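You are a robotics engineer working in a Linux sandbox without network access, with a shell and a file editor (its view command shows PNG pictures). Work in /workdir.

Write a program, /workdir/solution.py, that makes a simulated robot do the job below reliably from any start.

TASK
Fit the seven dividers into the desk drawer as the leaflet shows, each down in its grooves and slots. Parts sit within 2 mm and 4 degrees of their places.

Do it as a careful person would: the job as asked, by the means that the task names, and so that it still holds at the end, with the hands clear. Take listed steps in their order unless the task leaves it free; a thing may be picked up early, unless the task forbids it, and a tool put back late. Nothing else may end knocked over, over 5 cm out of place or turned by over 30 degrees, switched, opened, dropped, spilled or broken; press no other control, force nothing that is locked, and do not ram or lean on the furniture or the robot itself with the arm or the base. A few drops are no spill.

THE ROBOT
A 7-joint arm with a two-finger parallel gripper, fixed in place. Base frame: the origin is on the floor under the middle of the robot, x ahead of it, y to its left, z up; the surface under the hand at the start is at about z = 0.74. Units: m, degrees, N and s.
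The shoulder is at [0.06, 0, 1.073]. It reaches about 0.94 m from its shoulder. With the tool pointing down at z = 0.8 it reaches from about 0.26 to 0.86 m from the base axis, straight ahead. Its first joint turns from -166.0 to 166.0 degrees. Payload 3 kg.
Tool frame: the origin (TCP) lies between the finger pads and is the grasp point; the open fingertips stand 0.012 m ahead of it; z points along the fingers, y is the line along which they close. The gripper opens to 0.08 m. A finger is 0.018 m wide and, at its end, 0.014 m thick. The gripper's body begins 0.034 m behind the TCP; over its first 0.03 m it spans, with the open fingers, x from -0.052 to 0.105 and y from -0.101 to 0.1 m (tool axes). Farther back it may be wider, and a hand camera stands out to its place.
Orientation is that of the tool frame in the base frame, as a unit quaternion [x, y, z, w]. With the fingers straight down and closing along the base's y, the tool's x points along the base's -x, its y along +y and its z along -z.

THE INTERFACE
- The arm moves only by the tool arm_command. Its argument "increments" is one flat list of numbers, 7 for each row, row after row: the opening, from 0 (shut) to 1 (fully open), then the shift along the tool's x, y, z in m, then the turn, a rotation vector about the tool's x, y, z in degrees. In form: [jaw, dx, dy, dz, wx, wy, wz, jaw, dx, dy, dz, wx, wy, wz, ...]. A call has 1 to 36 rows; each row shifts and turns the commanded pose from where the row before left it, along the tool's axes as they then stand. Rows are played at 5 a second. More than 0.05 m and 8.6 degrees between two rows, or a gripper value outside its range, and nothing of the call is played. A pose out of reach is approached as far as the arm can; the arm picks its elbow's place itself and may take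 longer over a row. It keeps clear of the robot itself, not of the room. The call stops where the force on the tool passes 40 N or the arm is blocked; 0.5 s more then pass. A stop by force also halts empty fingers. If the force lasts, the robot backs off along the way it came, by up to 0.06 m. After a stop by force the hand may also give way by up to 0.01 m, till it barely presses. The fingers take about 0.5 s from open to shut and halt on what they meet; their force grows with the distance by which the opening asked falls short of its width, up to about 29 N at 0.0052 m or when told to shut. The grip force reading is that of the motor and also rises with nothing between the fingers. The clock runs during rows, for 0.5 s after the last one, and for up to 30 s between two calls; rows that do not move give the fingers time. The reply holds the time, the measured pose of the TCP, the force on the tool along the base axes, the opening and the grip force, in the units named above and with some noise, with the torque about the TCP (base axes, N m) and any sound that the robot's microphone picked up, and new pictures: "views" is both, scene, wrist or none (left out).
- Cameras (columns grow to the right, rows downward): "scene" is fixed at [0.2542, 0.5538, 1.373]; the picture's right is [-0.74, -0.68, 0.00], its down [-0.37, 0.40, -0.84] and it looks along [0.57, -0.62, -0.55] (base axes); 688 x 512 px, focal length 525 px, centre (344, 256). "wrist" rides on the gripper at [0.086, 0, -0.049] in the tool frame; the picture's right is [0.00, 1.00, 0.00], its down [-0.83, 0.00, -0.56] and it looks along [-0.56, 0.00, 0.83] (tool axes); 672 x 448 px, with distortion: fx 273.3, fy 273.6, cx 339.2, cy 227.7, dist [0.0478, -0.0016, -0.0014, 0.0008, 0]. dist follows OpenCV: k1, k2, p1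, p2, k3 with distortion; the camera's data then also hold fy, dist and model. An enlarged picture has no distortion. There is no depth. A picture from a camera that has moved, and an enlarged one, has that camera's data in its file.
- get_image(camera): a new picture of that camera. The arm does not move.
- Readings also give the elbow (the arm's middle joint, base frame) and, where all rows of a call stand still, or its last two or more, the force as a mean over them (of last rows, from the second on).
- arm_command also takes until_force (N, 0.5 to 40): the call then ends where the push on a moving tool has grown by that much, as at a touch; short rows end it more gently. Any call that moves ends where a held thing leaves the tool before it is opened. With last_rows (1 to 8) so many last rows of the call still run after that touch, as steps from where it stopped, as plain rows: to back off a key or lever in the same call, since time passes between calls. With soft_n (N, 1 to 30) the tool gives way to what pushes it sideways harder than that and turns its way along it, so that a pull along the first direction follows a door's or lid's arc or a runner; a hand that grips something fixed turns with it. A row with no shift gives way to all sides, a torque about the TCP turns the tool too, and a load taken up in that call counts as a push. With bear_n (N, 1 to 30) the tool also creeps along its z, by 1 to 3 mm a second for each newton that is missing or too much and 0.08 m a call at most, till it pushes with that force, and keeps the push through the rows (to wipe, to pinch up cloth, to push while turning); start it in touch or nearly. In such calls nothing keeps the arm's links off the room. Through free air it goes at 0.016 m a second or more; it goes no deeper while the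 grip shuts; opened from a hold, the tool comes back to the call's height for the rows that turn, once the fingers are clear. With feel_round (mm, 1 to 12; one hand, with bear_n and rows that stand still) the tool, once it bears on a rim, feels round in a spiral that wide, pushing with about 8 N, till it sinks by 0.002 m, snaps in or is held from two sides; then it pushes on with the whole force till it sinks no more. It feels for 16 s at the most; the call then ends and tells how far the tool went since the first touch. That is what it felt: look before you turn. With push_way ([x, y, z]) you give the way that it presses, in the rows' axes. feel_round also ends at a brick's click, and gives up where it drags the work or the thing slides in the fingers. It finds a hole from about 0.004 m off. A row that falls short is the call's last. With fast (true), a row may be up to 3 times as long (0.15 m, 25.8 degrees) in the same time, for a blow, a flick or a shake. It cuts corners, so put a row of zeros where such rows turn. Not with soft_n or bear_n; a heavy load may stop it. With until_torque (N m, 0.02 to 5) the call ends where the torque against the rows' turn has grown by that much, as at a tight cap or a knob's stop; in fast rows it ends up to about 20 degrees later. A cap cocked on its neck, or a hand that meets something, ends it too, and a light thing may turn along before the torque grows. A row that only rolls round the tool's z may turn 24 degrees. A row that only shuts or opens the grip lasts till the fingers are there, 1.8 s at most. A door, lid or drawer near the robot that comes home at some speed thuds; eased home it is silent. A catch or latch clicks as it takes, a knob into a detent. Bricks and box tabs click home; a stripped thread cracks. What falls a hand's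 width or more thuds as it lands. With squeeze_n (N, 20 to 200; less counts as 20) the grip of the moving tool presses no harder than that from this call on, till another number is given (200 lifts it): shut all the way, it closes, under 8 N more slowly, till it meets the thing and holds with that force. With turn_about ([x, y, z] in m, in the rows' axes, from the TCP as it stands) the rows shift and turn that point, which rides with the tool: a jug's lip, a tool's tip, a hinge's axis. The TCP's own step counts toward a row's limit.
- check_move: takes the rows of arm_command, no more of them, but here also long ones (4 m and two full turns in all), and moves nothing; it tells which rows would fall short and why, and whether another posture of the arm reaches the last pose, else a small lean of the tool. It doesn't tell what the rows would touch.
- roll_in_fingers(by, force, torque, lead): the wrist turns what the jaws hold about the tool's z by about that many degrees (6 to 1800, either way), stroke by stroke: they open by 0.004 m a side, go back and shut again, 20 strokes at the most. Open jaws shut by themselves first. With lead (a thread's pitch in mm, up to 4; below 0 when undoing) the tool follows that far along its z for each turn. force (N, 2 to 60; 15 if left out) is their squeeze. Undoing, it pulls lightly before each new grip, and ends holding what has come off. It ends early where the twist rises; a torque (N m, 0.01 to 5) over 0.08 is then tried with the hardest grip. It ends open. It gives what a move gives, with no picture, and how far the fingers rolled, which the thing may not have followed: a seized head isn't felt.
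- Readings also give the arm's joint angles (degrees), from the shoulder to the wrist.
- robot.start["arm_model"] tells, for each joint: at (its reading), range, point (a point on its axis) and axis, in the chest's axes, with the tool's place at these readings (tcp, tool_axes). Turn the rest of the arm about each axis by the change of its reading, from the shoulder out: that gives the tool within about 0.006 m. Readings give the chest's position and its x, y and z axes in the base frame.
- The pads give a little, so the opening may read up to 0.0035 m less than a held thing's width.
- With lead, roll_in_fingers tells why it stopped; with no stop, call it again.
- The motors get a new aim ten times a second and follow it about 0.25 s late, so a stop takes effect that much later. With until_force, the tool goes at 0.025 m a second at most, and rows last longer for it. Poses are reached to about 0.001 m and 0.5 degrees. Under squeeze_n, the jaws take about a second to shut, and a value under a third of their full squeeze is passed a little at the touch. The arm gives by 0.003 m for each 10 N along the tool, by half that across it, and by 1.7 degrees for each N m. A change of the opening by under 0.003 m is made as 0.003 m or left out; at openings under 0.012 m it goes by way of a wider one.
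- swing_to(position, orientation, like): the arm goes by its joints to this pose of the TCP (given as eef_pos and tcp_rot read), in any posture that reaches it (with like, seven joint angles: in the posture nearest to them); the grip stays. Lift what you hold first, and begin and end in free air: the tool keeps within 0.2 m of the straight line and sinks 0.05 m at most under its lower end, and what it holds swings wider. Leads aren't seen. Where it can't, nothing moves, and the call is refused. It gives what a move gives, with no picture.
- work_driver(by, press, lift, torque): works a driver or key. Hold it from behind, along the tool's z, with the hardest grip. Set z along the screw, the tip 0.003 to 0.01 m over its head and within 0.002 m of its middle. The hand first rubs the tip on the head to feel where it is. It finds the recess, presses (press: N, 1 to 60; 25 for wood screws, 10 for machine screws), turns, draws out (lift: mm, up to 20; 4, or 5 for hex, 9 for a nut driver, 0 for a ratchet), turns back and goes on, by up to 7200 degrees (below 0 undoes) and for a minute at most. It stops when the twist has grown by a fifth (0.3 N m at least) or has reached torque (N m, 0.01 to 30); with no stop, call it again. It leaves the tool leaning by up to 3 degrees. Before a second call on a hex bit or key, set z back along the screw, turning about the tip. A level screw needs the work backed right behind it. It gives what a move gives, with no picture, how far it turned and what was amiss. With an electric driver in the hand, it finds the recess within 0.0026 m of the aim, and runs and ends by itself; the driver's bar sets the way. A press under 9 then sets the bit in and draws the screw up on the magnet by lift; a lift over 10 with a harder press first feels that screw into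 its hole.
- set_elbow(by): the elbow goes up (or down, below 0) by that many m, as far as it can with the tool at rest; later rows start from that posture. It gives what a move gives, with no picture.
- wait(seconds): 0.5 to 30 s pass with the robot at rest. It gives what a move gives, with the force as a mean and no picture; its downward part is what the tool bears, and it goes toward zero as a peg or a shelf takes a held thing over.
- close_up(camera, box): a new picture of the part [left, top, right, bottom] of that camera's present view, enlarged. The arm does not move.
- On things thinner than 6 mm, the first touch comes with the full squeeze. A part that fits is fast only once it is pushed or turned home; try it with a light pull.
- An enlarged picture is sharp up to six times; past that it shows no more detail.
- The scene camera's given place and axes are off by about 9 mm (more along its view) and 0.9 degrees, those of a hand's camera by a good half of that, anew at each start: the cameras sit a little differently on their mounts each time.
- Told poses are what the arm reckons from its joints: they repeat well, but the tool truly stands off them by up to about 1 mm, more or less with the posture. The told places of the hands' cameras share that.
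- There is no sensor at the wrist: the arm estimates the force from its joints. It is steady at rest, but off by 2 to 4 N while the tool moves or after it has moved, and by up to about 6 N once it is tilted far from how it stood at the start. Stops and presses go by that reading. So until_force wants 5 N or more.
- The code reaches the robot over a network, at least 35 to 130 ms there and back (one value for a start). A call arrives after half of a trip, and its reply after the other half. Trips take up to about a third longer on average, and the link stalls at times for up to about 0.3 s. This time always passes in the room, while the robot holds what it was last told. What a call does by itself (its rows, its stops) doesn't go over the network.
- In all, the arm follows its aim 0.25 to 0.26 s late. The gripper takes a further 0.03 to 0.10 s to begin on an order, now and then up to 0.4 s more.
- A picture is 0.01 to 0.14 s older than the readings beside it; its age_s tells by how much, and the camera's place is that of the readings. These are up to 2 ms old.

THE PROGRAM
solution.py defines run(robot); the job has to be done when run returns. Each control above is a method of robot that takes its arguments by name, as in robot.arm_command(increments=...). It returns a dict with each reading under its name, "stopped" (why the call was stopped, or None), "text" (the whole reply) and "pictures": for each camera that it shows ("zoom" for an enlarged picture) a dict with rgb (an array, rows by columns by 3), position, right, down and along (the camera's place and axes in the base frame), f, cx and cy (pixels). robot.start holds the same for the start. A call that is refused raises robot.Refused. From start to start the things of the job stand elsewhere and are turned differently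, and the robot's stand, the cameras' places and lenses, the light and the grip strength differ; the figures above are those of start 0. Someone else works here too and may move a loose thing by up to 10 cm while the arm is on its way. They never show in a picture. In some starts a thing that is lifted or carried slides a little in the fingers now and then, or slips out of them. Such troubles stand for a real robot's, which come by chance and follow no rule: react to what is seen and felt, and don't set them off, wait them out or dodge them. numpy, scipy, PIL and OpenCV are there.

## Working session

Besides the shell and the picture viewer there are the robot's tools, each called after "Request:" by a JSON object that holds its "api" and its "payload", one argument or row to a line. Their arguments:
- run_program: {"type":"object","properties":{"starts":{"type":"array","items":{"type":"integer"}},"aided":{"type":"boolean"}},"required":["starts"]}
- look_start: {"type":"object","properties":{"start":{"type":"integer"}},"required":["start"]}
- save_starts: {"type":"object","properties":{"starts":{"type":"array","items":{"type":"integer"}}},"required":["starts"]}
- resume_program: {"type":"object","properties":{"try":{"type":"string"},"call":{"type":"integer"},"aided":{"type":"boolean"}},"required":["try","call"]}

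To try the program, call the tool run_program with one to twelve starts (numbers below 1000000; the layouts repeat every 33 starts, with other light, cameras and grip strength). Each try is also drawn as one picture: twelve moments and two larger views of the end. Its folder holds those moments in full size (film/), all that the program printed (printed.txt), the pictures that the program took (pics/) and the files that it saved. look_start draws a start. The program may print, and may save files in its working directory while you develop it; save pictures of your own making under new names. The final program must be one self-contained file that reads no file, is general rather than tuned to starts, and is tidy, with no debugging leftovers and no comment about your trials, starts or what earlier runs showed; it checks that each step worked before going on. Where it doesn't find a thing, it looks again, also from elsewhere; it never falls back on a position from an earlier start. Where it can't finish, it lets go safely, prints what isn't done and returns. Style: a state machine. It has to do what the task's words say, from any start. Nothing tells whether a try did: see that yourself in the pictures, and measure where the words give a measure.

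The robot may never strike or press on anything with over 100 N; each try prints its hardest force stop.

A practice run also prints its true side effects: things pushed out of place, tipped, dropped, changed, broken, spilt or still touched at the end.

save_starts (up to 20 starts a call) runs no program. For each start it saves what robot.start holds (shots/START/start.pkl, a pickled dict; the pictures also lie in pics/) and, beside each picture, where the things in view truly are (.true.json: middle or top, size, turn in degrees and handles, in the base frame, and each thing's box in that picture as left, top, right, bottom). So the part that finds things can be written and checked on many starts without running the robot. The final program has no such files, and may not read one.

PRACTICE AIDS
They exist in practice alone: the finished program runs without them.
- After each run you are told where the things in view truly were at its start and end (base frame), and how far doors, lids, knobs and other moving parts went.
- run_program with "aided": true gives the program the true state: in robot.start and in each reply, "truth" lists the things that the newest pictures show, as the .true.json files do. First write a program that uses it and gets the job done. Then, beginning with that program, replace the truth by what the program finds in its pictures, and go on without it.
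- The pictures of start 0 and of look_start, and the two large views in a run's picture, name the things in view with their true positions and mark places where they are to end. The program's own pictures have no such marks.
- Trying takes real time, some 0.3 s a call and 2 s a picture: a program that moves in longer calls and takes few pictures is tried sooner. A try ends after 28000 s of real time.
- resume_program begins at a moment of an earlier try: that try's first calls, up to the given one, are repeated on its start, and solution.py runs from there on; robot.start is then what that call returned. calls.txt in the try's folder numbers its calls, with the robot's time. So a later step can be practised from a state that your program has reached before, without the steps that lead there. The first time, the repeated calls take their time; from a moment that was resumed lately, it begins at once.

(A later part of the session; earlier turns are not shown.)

View /tmp/a.png

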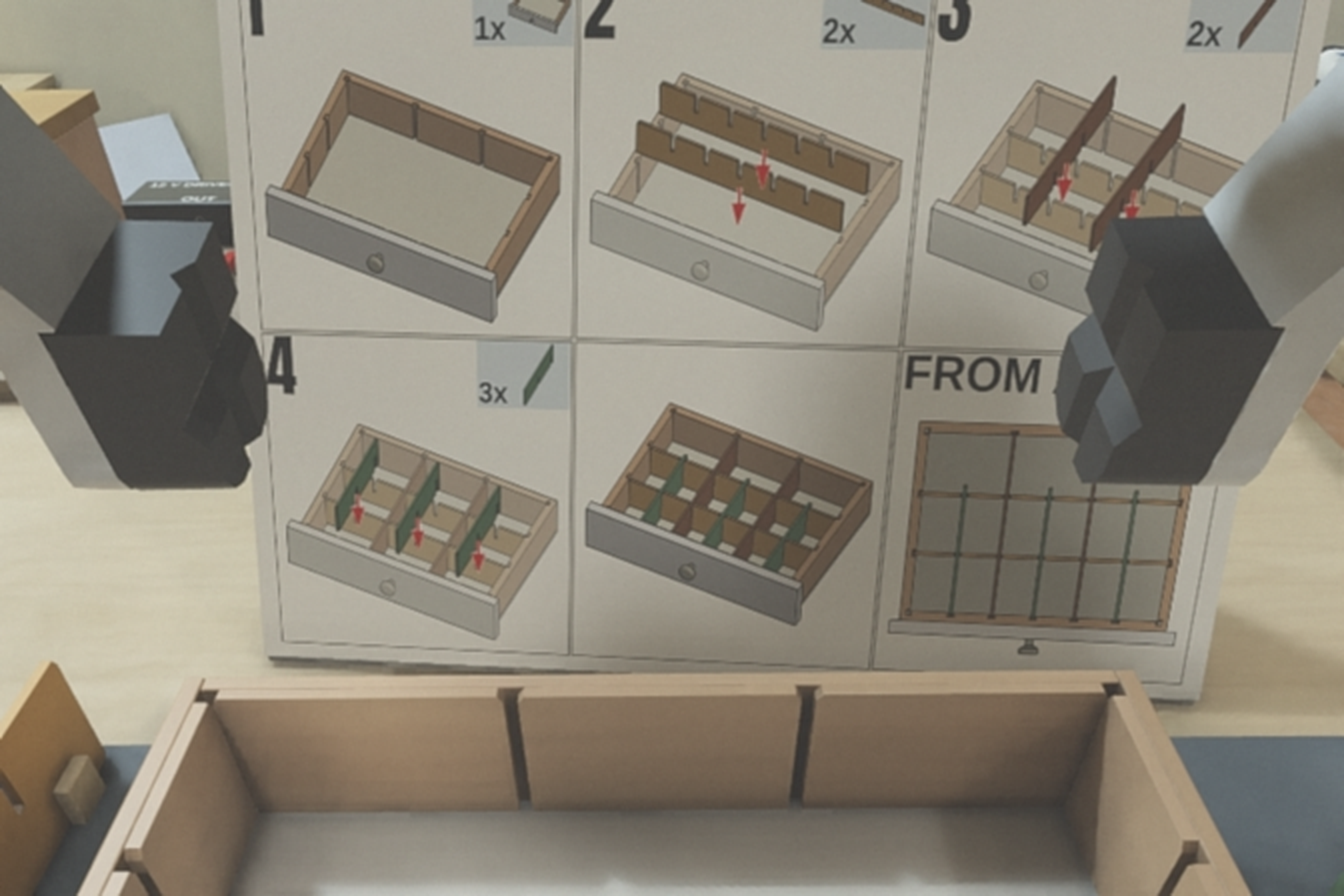

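View /tmp/m.png

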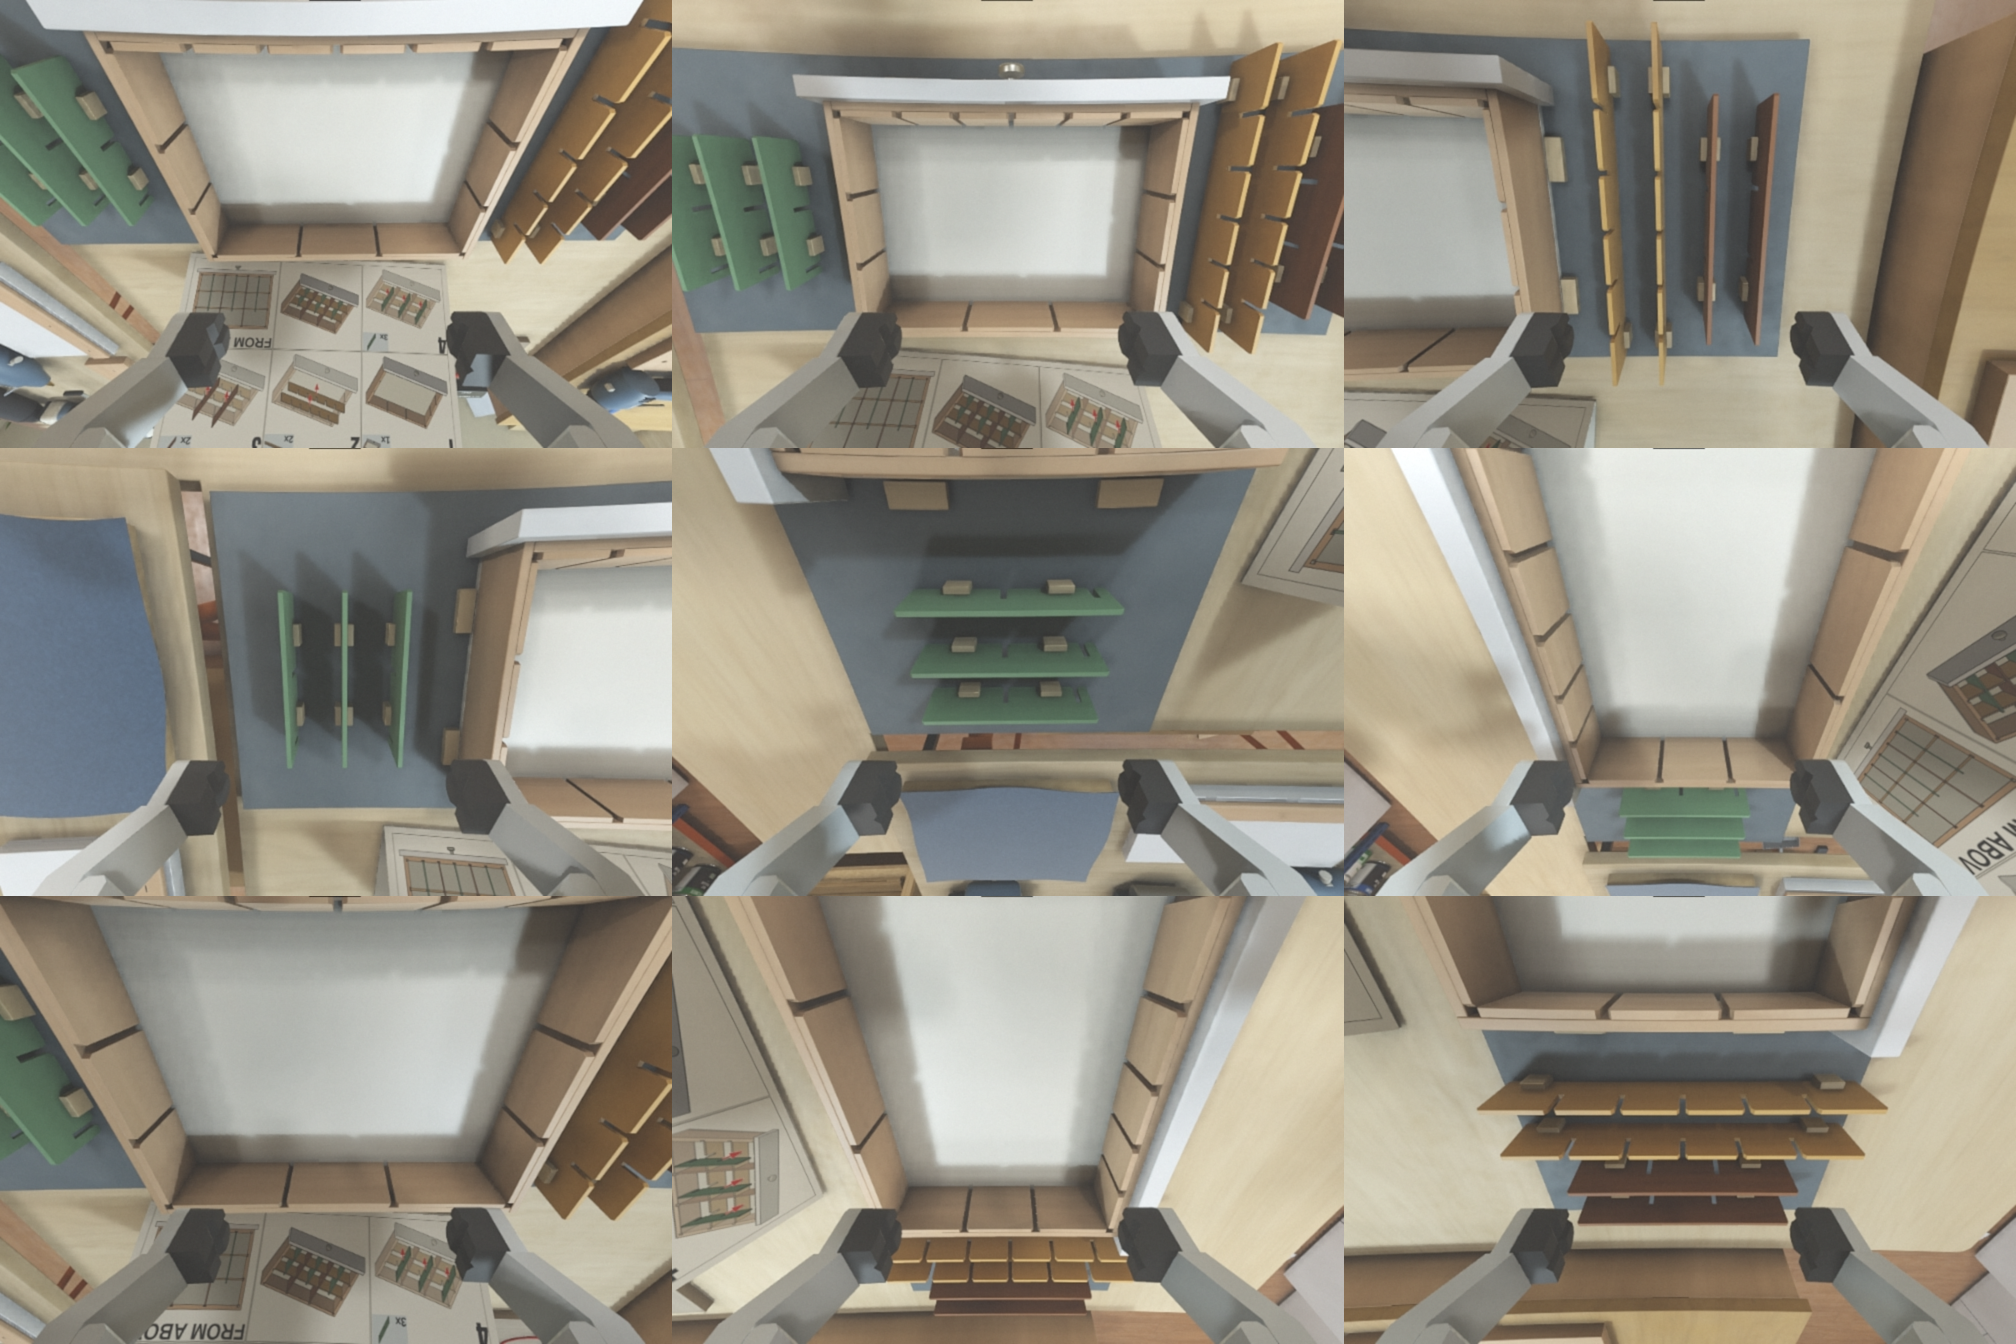

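```bash
cd /workdir; mkdir -p dev; cat > dev/explore_head.py <<'E'
import numpy as np, pickle
from scipy.spatial.transform import Rotation as Rot

def down(yaw, pitch=0):
    return Rot.from_euler('z', yaw, degrees=True)*Rot.from_euler('y', pitch, degrees=True)*Rot.from_quat([0,1,0,0])

class A:
    def __init__(s, robot):
        s.r=robot; s.last=robot.start; s.jaw=1.0; s.log=[]
        s.p=np.array(s.last['eef_pos']); s.R=Rot.from_quat(s.last['tcp_rot'])
    def go(s,p,R,jaw=None,still=2,step=0.04,**kw):
        if jaw is not None: s.jaw=jaw
        p=np.array(p,float)
        p0=s.p; R0=s.R
        rv=(R0.inv()*R).as_rotvec()
        n=int(max(1,np.ceil(np.linalg.norm(p-p0)/step),np.ceil(np.degrees(np.linalg.norm(rv))/8)))
        rows=[]
        for i in range(n):
            Ri=R0*Rot.from_rotvec(rv*i/n)
            rows+= [s.jaw,*Ri.inv().apply((p-p0)/n),*np.degrees(rv/n)]
        rows+=[s.jaw,0,0,0,0,0,0]*still
        s.last=s.r.arm_command(increments=[float(x) for x in rows],**kw)
        s.p=p; s.R=R
        e=np.array(s.last['eef_pos'])-p; er=np.degrees((Rot.from_quat(s.last['tcp_rot'])*R.inv()).as_rotvec())
        print('go',np.round(p,4),'err',np.round(e*1000,1),np.round(er,2),s.last['stopped'],s.last['contact_force'],s.last['torque'],s.last['width'],s.last['grip_force'])
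        if s.last['stopped']:
            print(s.last['text'])
            s.p=np.array(s.last['eef_pos']); s.R=Rot.from_quat(s.last['tcp_rot'])
        return s.last
    def snap(s,name,cam='wrist',box=None):
        r=s.r.get_image(camera=cam) if box is None else s.r.close_up(camera=cam,box=box)
        s.log.append((name,r))
        if box is None and cam=='wrist': s.pic=r['pictures']['wrist']
        return r
    def zoom(s,name,P,w=112):
        c=s.pic; d=np.array(P)-c['position']
        x,y,z=d@c['right'],d@c['down'],d@c['along']
        k=1+0.0478*(x*x+y*y)/z/z
        u=c['cx']+c['f']*x/z*k; v=c['cy']+c['f']*y/z*k
        u=np.clip(u,w/2,672-w/2); v=np.clip(v,w/3,448-w/3)
        return s.snap(name,'wrist',[int(u-w/2),int(v-w/3),int(u+w/2),int(v+w/3)])
E
cat dev/explore_head.py > solution.py; cat >> solution.py <<'E'
def run(robot):
    a=A(robot)
    c=np.array([0.665,-0.01,0])
    a.go(c+[0.0,0,1.0],down(0,20)); a.snap('top')
    a.go(c+[0.085,0.12,0.88],down(0,15)); a.snap('side')
    a.zoom('side_groove',c+[0.035,0.152,0.815])
    a.zoom('side_groove2',c+[-0.035,0.152,0.815])
    a.go(c+[0.035,0.11,0.88],down(90,0)); a.snap('side90')
    a.zoom('side90_groove',c+[0.035,0.152,0.81])
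    a.zoom('side90_bottom',c+[0.035,0.152,0.765])
    a.go(c+[0.035,0.21,0.88],down(90,15)); a.snap('over90')
    a.zoom('over90_groove',c+[0.035,0.152,0.815])
    a.zoom('over90_corner',c+[0.105,0.152,0.815])
    a.zoom('over90_slot',c+[0.0,0.225,0.80])
    a.go(c+[0.0,-0.16,0.87],down(-90,-10)); a.snap('short')
    a.zoom('short_a',c+[-0.06,-0.235,0.78],170)
    a.zoom('short_b',c+[0.0,-0.235,0.78],170)
    a.zoom('short_c',c+[0.06,-0.235,0.78],170)
    a.go(c+[0.0,0.38,0.89],down(-90,-5)); a.snap('cross')
    a.zoom('cross_a',c+[-0.09,0.36,0.78],170)
    a.zoom('cross_b',c+[0.035,0.36,0.78],170)
    a.go(c+[-0.03,0.0,0.92],down(0,20)); a.snap('front')
    a.zoom('front_a',c+[-0.11,0.0,0.815])
    for i in range(4): a.go(a.p+[0.0003,0,0],a.R)
    for i in range(4): a.go(a.p+[0,0.0003,0],a.R)
    for i in range(4): a.go(a.p,Rot.from_euler('z',0.1,degrees=True)*a.R)
    for i in range(4): a.go(a.p,Rot.from_euler('z',-0.1,degrees=True)*a.R)
    for i in range(3): a.go(a.p,a.R)
    pickle.dump(a.log,open('log.pkl','wb'))
E
```

```text
(no output)
```

Request:
{"api": "run_program", "payload": {
  "starts": [3]
}}

```text
start 3: the program ran to its end; ended at 44 s after 46 calls; force stops 0; side effects: none; picture: runs/005_start3/film.png
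truly, at the start (base frame, m): long divider middle [0.665, 0.215, 0.78], turned 0.0 degrees; long divider middle [0.665, 0.26, 0.78], turned 0.0 degrees; cross divider middle [0.665, 0.305, 0.78], turned 0.0 degrees; cross divider middle [0.665, 0.35, 0.78], turned 0.0 degrees; short divider middle [0.665, -0.245, 0.78], turned 0.0 degrees; short divider middle [0.665, -0.295, 0.78], turned 0.0 degrees; short divider middle [0.665, -0.345, 0.78], turned 0.0 degrees; grooved desk drawer middle [0.658, -0.01, 0.792], turned -90.0 degrees; divider kit board middle [0.665, -0.01, 0.756], turned -90.0 degrees
truly, at the end (base frame, m): long divider middle [0.665, 0.215, 0.78], turned 0.0 degrees; long divider middle [0.665, 0.26, 0.78], turned 0.0 degrees; cross divider middle [0.665, 0.305, 0.78], turned 0.0 degrees; cross divider middle [0.665, 0.35, 0.78], turned 0.0 degrees; short divider middle [0.665, -0.245, 0.78], turned 0.0 degrees; short divider middle [0.665, -0.295, 0.78], turned 0.0 degrees; grooved desk drawer middle [0.658, -0.01, 0.792], turned -90.0 degrees; divider kit board middle [0.665, -0.01, 0.756], turned -90.0 degrees; divider leaflet middle [0.972, -0.045, 0.873], turned -95.0 degrees
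truly, parts that move: island right top drawer slides from 0 (shut) to 351 (open) mm: 0 at the start, 0 to 0 on the way, 0 at the end
] err [-0.1 -0.1 -0.9] [-0.11  0.24 -0.01] None [0.4, 0.7, -0.4] [0.06, -0.26, 0.03] 0.08 0.0
go [ 0.635 -0.01   0.92 ] err [-0.3 -0.5  0.5] [-0.06  0.15 -0.34] None [-0.2, 1.0, -0.2] [-0.05, -0.02, 0.0] 0.08 0.0
go [ 0.6353 -0.01    0.92  ] err [-0.6 -0.4  0.5] [-0.06  0.15 -0.34] None [-0.3, 1.1, -0.1] [-0.05, -0.03, 0.0] 0.08 0.2
go [ 0.6356 -0.01    0.92  ] err [-0.9 -0.4  0.5] [-0.06  0.15 -0.34] None [-0.2, 1.0, -0.1] [-0.05, -0.03, 0.0] 0.08 0.1
go [ 0.6359 -0.01    0.92  ] err [ 0.3 -0.2  0.2] [-0.06  0.15 -0.34] None [-0.3, 0.8, 0.3] [0.02, -0.11, -0.01] 0.08 0.1
go [ 0.6362 -0.01    0.92  ] err [ 0.  -0.2  0.2] [-0.06  0.15 -0.34] None [-0.2, 0.8, 0.3] [0.02, -0.1, -0.02] 0.08 0.0
go [ 0.6362 -0.0097  0.92  ] err [ 0.  -0.5  0.2] [-0.06  0.15 -0.34] None [-0.3, 0.8, 0.2] [0.02, -0.1, -0.02] 0.08 0.1
go [ 0.6362 -0.0094  0.92  ] err [ 0.  -0.8  0.2] [-0.06  0.15 -0.34] None [-0.4, 0.7, 0.3] [0.02, -0.11, -0.02] 0.08 0.0
go [ 0.6362 -0.0091  0.92  ] err [0.1 0.4 0.5] [-0.06  0.15 -0.34] None [-0.5, -0.1, 0.1] [0.03, -0.14, -0.01] 0.08 0.1
go [ 0.6362 -0.0088  0.92  ] err [0.1 0.1 0.4] [-0.06  0.15 -0.34] None [-0.4, -0.1, 0.1] [0.03, -0.14, -0.01] 0.08 0.0
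go [ 0.6362 -0.0088  0.92  ] err [0.1 0.1 0.4] [-0.06  0.15 -0.44] None [-0.4, -0.1, 0.1] [0.03, -0.13, -0.01] 0.08 0.0
go [ 0.6362 -0.0088  0.92  ] err [0.1 0.2 0.4] [-0.07  0.04  0.05] None [-0.5, -0.4, 0.0] [0.07, -0.16, -0.05] 0.08 0.1
go [ 0.6362 -0.0088  0.92  ] err [0.1 0.1 0.4] [-0.07  0.04 -0.05] None [-0.5, -0.4, 0.0] [0.07, -0.16, -0.05] 0.08 0.1
go [ 0.6362 -0.0088  0.92  ] err [0.1 0.2 0.4] [-0.07  0.04 -0.15] None [-0.5, -0.5, 0.0] [0.07, -0.16, -0.05] 0.08 0.0
go [ 0.6362 -0.0088  0.92  ] err [0.1 0.1 0.4] [-0.07  0.04 -0.05] None [-0.4, -0.5, 0.0] [0.07, -0.16, -0.05] 0.08 0.1
go [ 0.6362 -0.0088  0.92  ] err [0.1 0.1 0.4] [-0.07  0.04  0.05] None [-0.5, -0.4, 0.1] [0.06, -0.16, -0.05] 0.08 0.1
go [ 0.6362 -0.0088  0.92  ] err [0.1 0.2 0.4] [-0.07  0.04  0.15] None [-0.4, -0.4, 0.0] [0.06, -0.16, -0.04] 0.08 0.1
go [ 0.6362 -0.0088  0.92  ] err [0.1 0.1 0.4] [-0.04  0.15 -0.23] None [-0.2, -0.4, -0.1] [0.04, -0.07, 0.06] 0.08 0.1
go [ 0.6362 -0.0088  0.92  ] err [0.1 0.1 0.4] [-0.04  0.15 -0.23] None [-0.2, -0.4, 0.0] [0.04, -0.06, 0.06] 0.08 0.0
go [ 0.6362 -0.0088  0.92  ] err [0.1 0.1 0.4] [-0.04  0.15 -0.23] None [-0.2, -0.3, 0.0] [0.03, -0.07, 0.07] 0.08 0.1
go [ 0.6362 -0.0088  0.92  ] err [0.1 0.1 0.4] [-0.04  0.15 -0.23] None [-0.2, -0.3, 0.0] [0.03, -0.07, 0.06] 0.08 0.0
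```

```bash
cd /workdir/runs/005_start3; head -8 printed.txt; python3 -c "
from PIL import Image, ImageDraw
import pickle
L=pickle.load(open('log.pkl','rb'))
Z=[(n,r['pictures']['zoom']['rgb']) for n,r in L if 'zoom' in r['pictures']]
print([n for n,_ in Z])
W=Image.new('RGB',(672*3,448*4))
for i,(n,im) in enumerate([z for z in Z if z[0]!='side_groove2']):
    I=Image.fromarray(im); ImageDraw.Draw(I).text((5,5),n,fill=(255,0,0))
    W.paste(I,(672*(i%3),448*(i//3)))
W.save('/tmp/m.png')
print(L[2][1]['text'],{k:v for k,v in L[2][1]['pictures']['zoom'].items() if k!='rgb'})
"
```

```text
go [ 0.665 -0.01   1.   ] err [-0.1  0.5 -0.2] [-0.07  0.28  0.25] None [-0.1, 1.6, 0.7] [-0.22, -0.11, -0.07] 0.08 0.0
go [0.75 0.11 0.88] err [-0.2  0.  -0.4] [-0.23 -0.05  0.03] None [0.6, 1.6, -0.7] [-0.07, 0.03, -0.02] 0.08 0.1
go [0.7  0.1  0.88] err [-0.3  0.3  0. ] [-0.24 -0.08  0.16] None [0.5, 0.2, -0.1] [0.08, -0.06, -0.08] 0.08 0.1
go [0.7  0.2  0.88] err [-0.6  0.  -0.7] [ 0.05  0.14 -0.18] None [0.5, -0.8, 0.0] [0.11, 0.07, -0.06] 0.08 0.1
go [ 0.665 -0.17   0.87 ] err [-0.2 -0.3  0.3] [-0.31 -0.09 -0.15] None [0.2, 1.0, 0.4] [0.08, -0.09, -0.06] 0.08 0.0
go [0.665 0.37  0.89 ] err [-0.1 -0.1 -0.9] [-0.11  0.24 -0.01] None [0.4, 0.7, -0.4] [0.06, -0.26, 0.03] 0.08 0.0
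go [ 0.635 -0.01   0.92 ] err [-0.3 -0.5  0.5] [-0.06  0.15 -0.34] None [-0.2, 1.0, -0.2] [-0.05, -0.02, 0.0] 0.08 0.0
go [ 0.6353 -0.01    0.92  ] err [-0.6 -0.4  0.5] [-0.06  0.15 -0.34] None [-0.3, 1.1, -0.1] [-0.05, -0.03, 0.0] 0.08 0.2
['side_groove', 'side_groove2', 'side90_groove', 'side90_bottom', 'over90_groove', 'over90_corner', 'over90_slot', 'short_a', 'short_b', 'short_c', 'cross_a', 'cross_b', 'front_a']
6.07 times; it has an f, cx and cy of its own {'position': array([0.6801, 0.1103, 0.9494]), 'right': array([-0.0022,  1.    , -0.0032]), 'down': array([0.9444, 0.0031, 0.3287]), 'along': array([ 0.3287, -0.0024, -0.9444]), 'f': 1657.9, 'cx': -59.2, 'cy': 540.9, 'age_s': 0.018}
```

View /tmp/m.png

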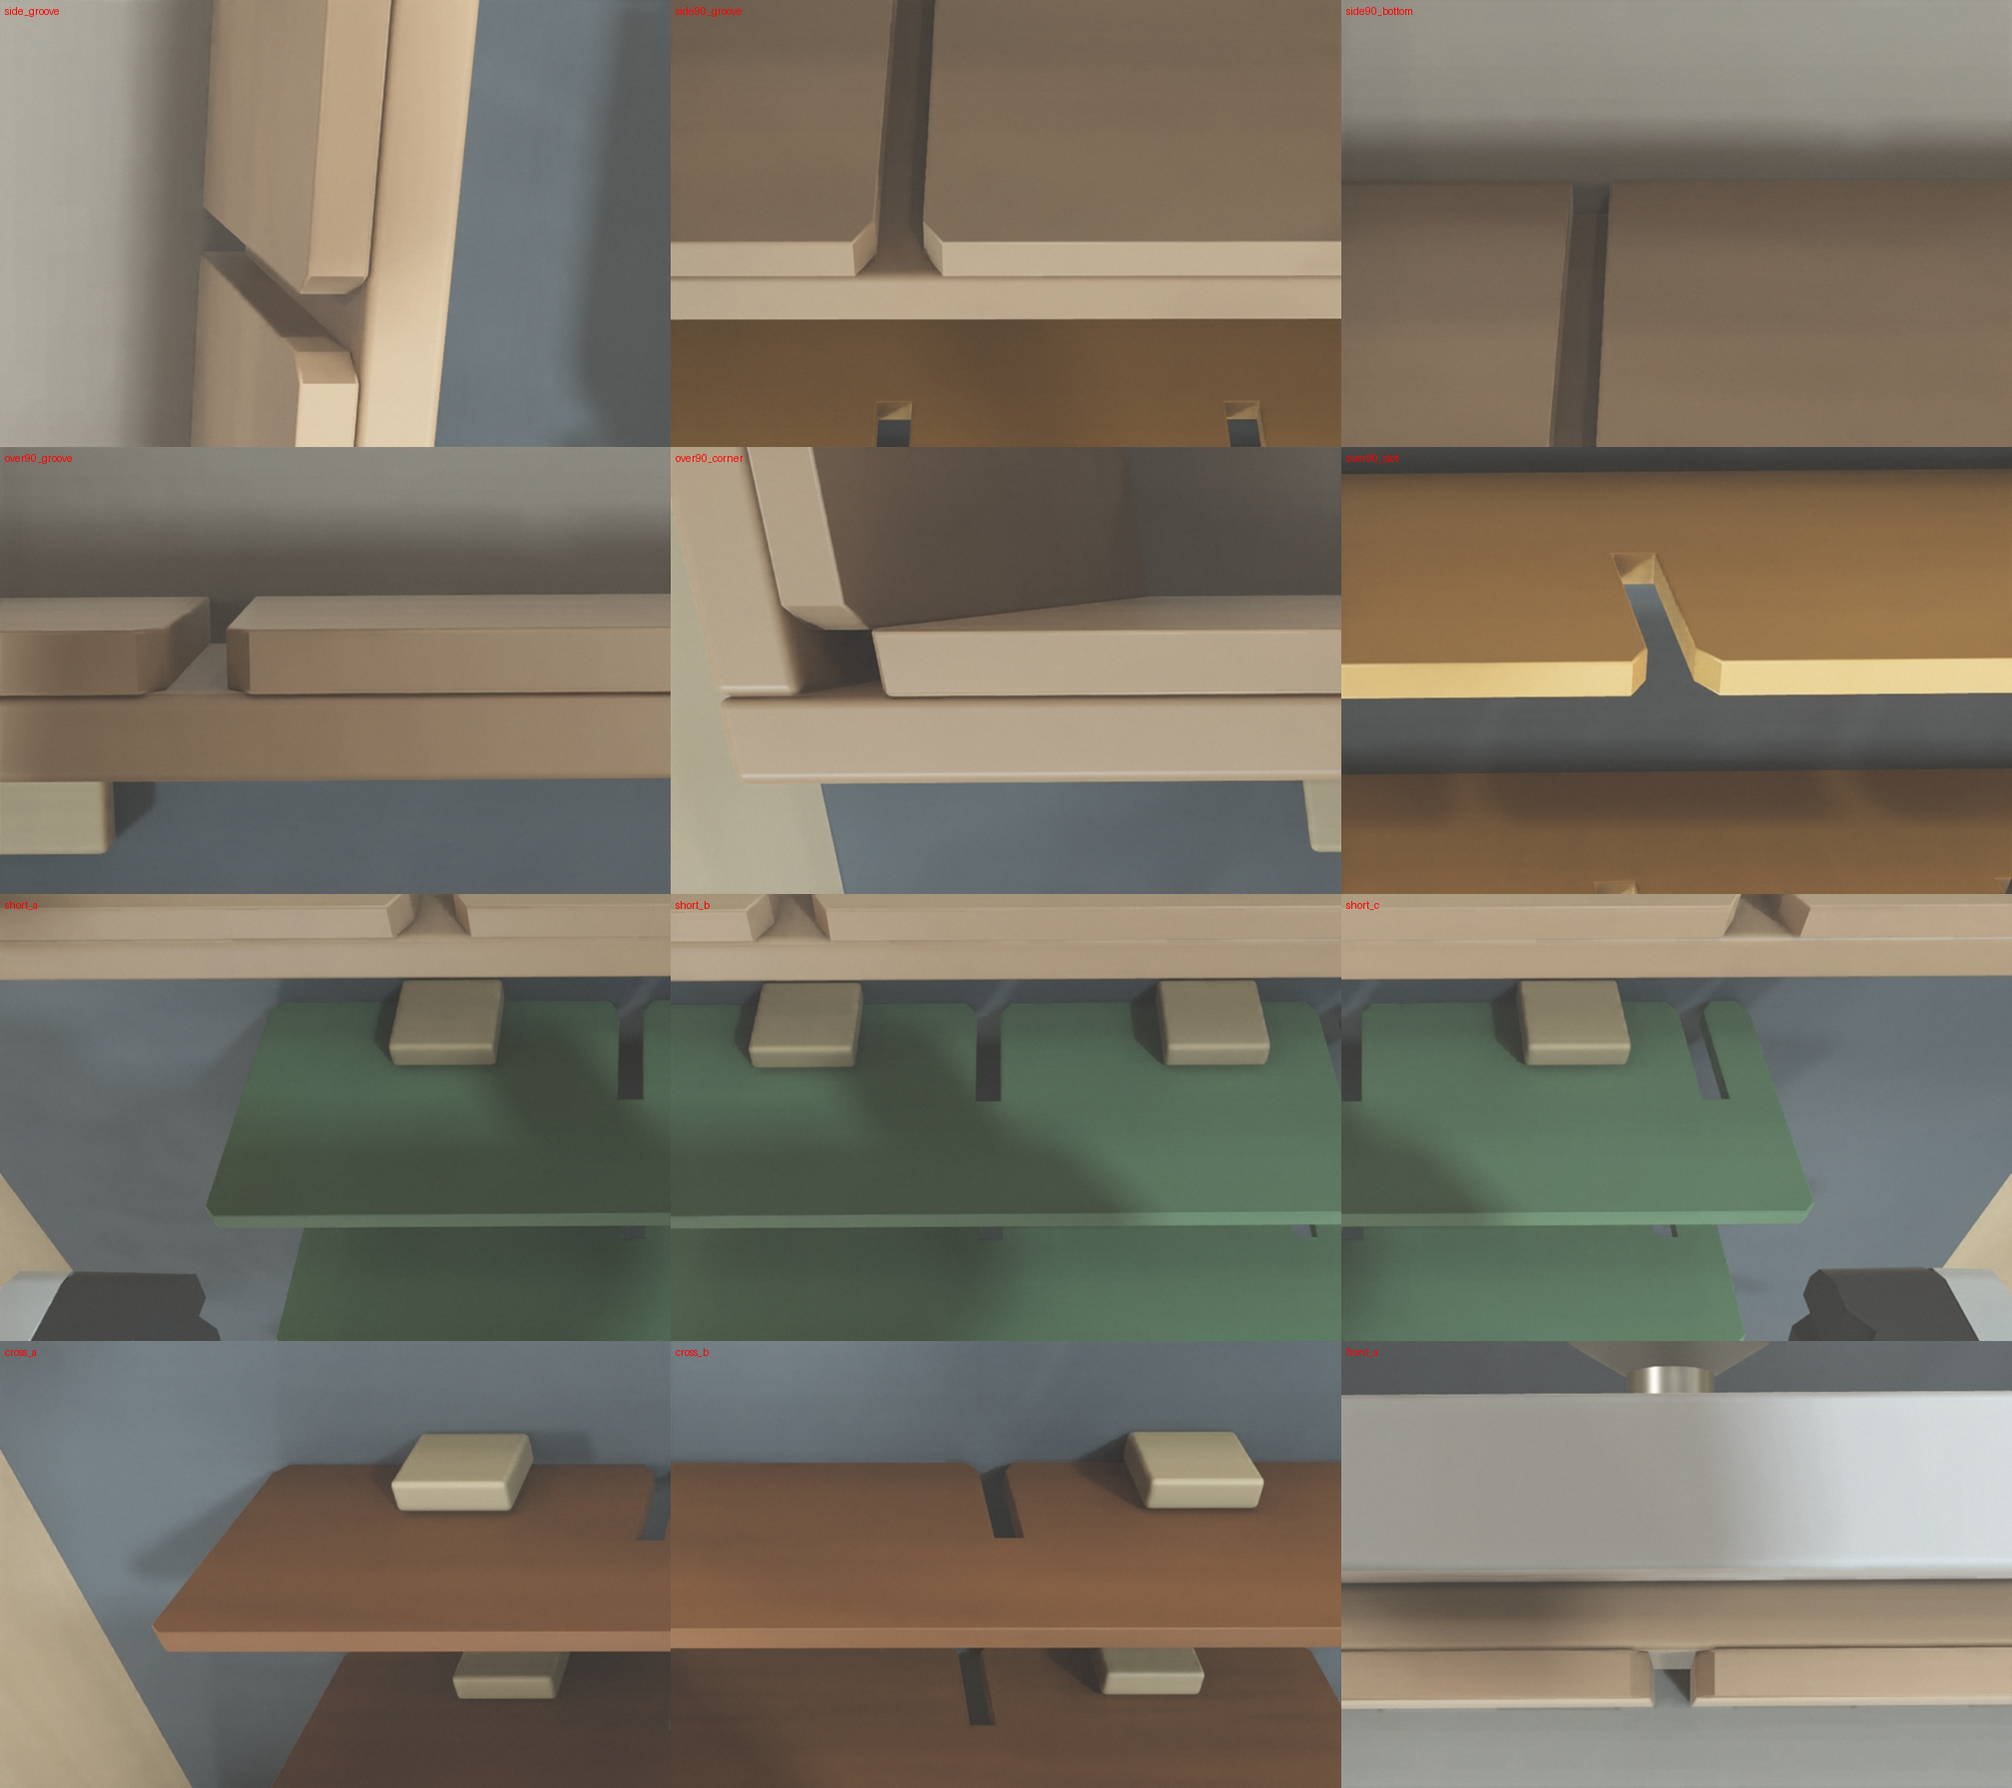

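```bash
cd /workdir; cat > dev/tri.py <<'E'
import pickle, numpy as np, cv2
from scipy.spatial.transform import Rotation as Rot
from scipy.optimize import least_squares
L=pickle.load(open('runs/003_start3/log.pkl','rb'))+[(n+'5',r) for n,r in pickle.load(open('runs/005_start3/log.pkl','rb'))]
V={n:list(r['pictures'].values())[0] for n,r in L}
def cam(c,h):
    R=np.c_[c['right'],c['down'],c['along']]
    return R@Rot.from_rotvec(h[3:]).as_matrix(), c['position']+R@h[:3]
def proj(c,h,P):
    R,t=cam(c,h); q=(P-t)@R; x=q[:,:2]/q[:,2:]
    if 'dist' in c:
        k1,k2,p1,p2,k3=c['dist']; r2=(x*x).sum(1); a,b=x.T
        k=1+k1*r2+k2*r2**2
        x=np.c_[a*k+2*p1*a*b+p2*(r2+2*a*a), b*k+p1*(r2+2*b*b)+2*p2*a*b]
    return x*[c['f'],c.get('fy',c['f'])]+[c['cx'],c['cy']]
def ortho(c,h,O,ex,ey,w,hh,res):
    u,v=np.meshgrid(np.arange(w),np.arange(hh))
    P=O+res*(u.reshape(-1,1)*np.array(ex)+v.reshape(-1,1)*np.array(ey))
    m=proj(c,h,P).astype(np.float32).reshape(hh,w,2)
    return cv2.remap(c['rgb'],m[...,0],m[...,1],cv2.INTER_CUBIC)
if __name__=='__main__':
    from PIL import Image, ImageDraw
    W=Image.new('RGB',(1344,896*2))
    for i,n in enumerate(['top','Lside']):
        I=Image.fromarray(V[n]['rgb']).resize((1344,896),Image.BICUBIC); d=ImageDraw.Draw(I)
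        pts=[]
        for v,Ln in [(225,307),(270,307),(315,217),(360,217),(-235,156),(-285,156),(-335,156)]:
            for s in (-1,1):
                for t in (-2,2): pts.append([s*Ln/2,v+t,805])
        pts+=[[a*160,b*400,755] for a in (-1,1) for b in (-1,1)]
        pts+=[[a*105,b*150,815] for a in (-1,1) for b in (-1,1)]
        for x,y in proj(V[n],np.zeros(6),np.array(pts)/1000+[.665,-.01,0]):
            d.ellipse([2*x-2,2*y-2,2*x+3,2*y+3],outline=(255,0,0))
        W.paste(I,(0,896*i))
    W.save('/tmp/m.png')
E
python3 dev/tri.py
```

```text
(no output)
```

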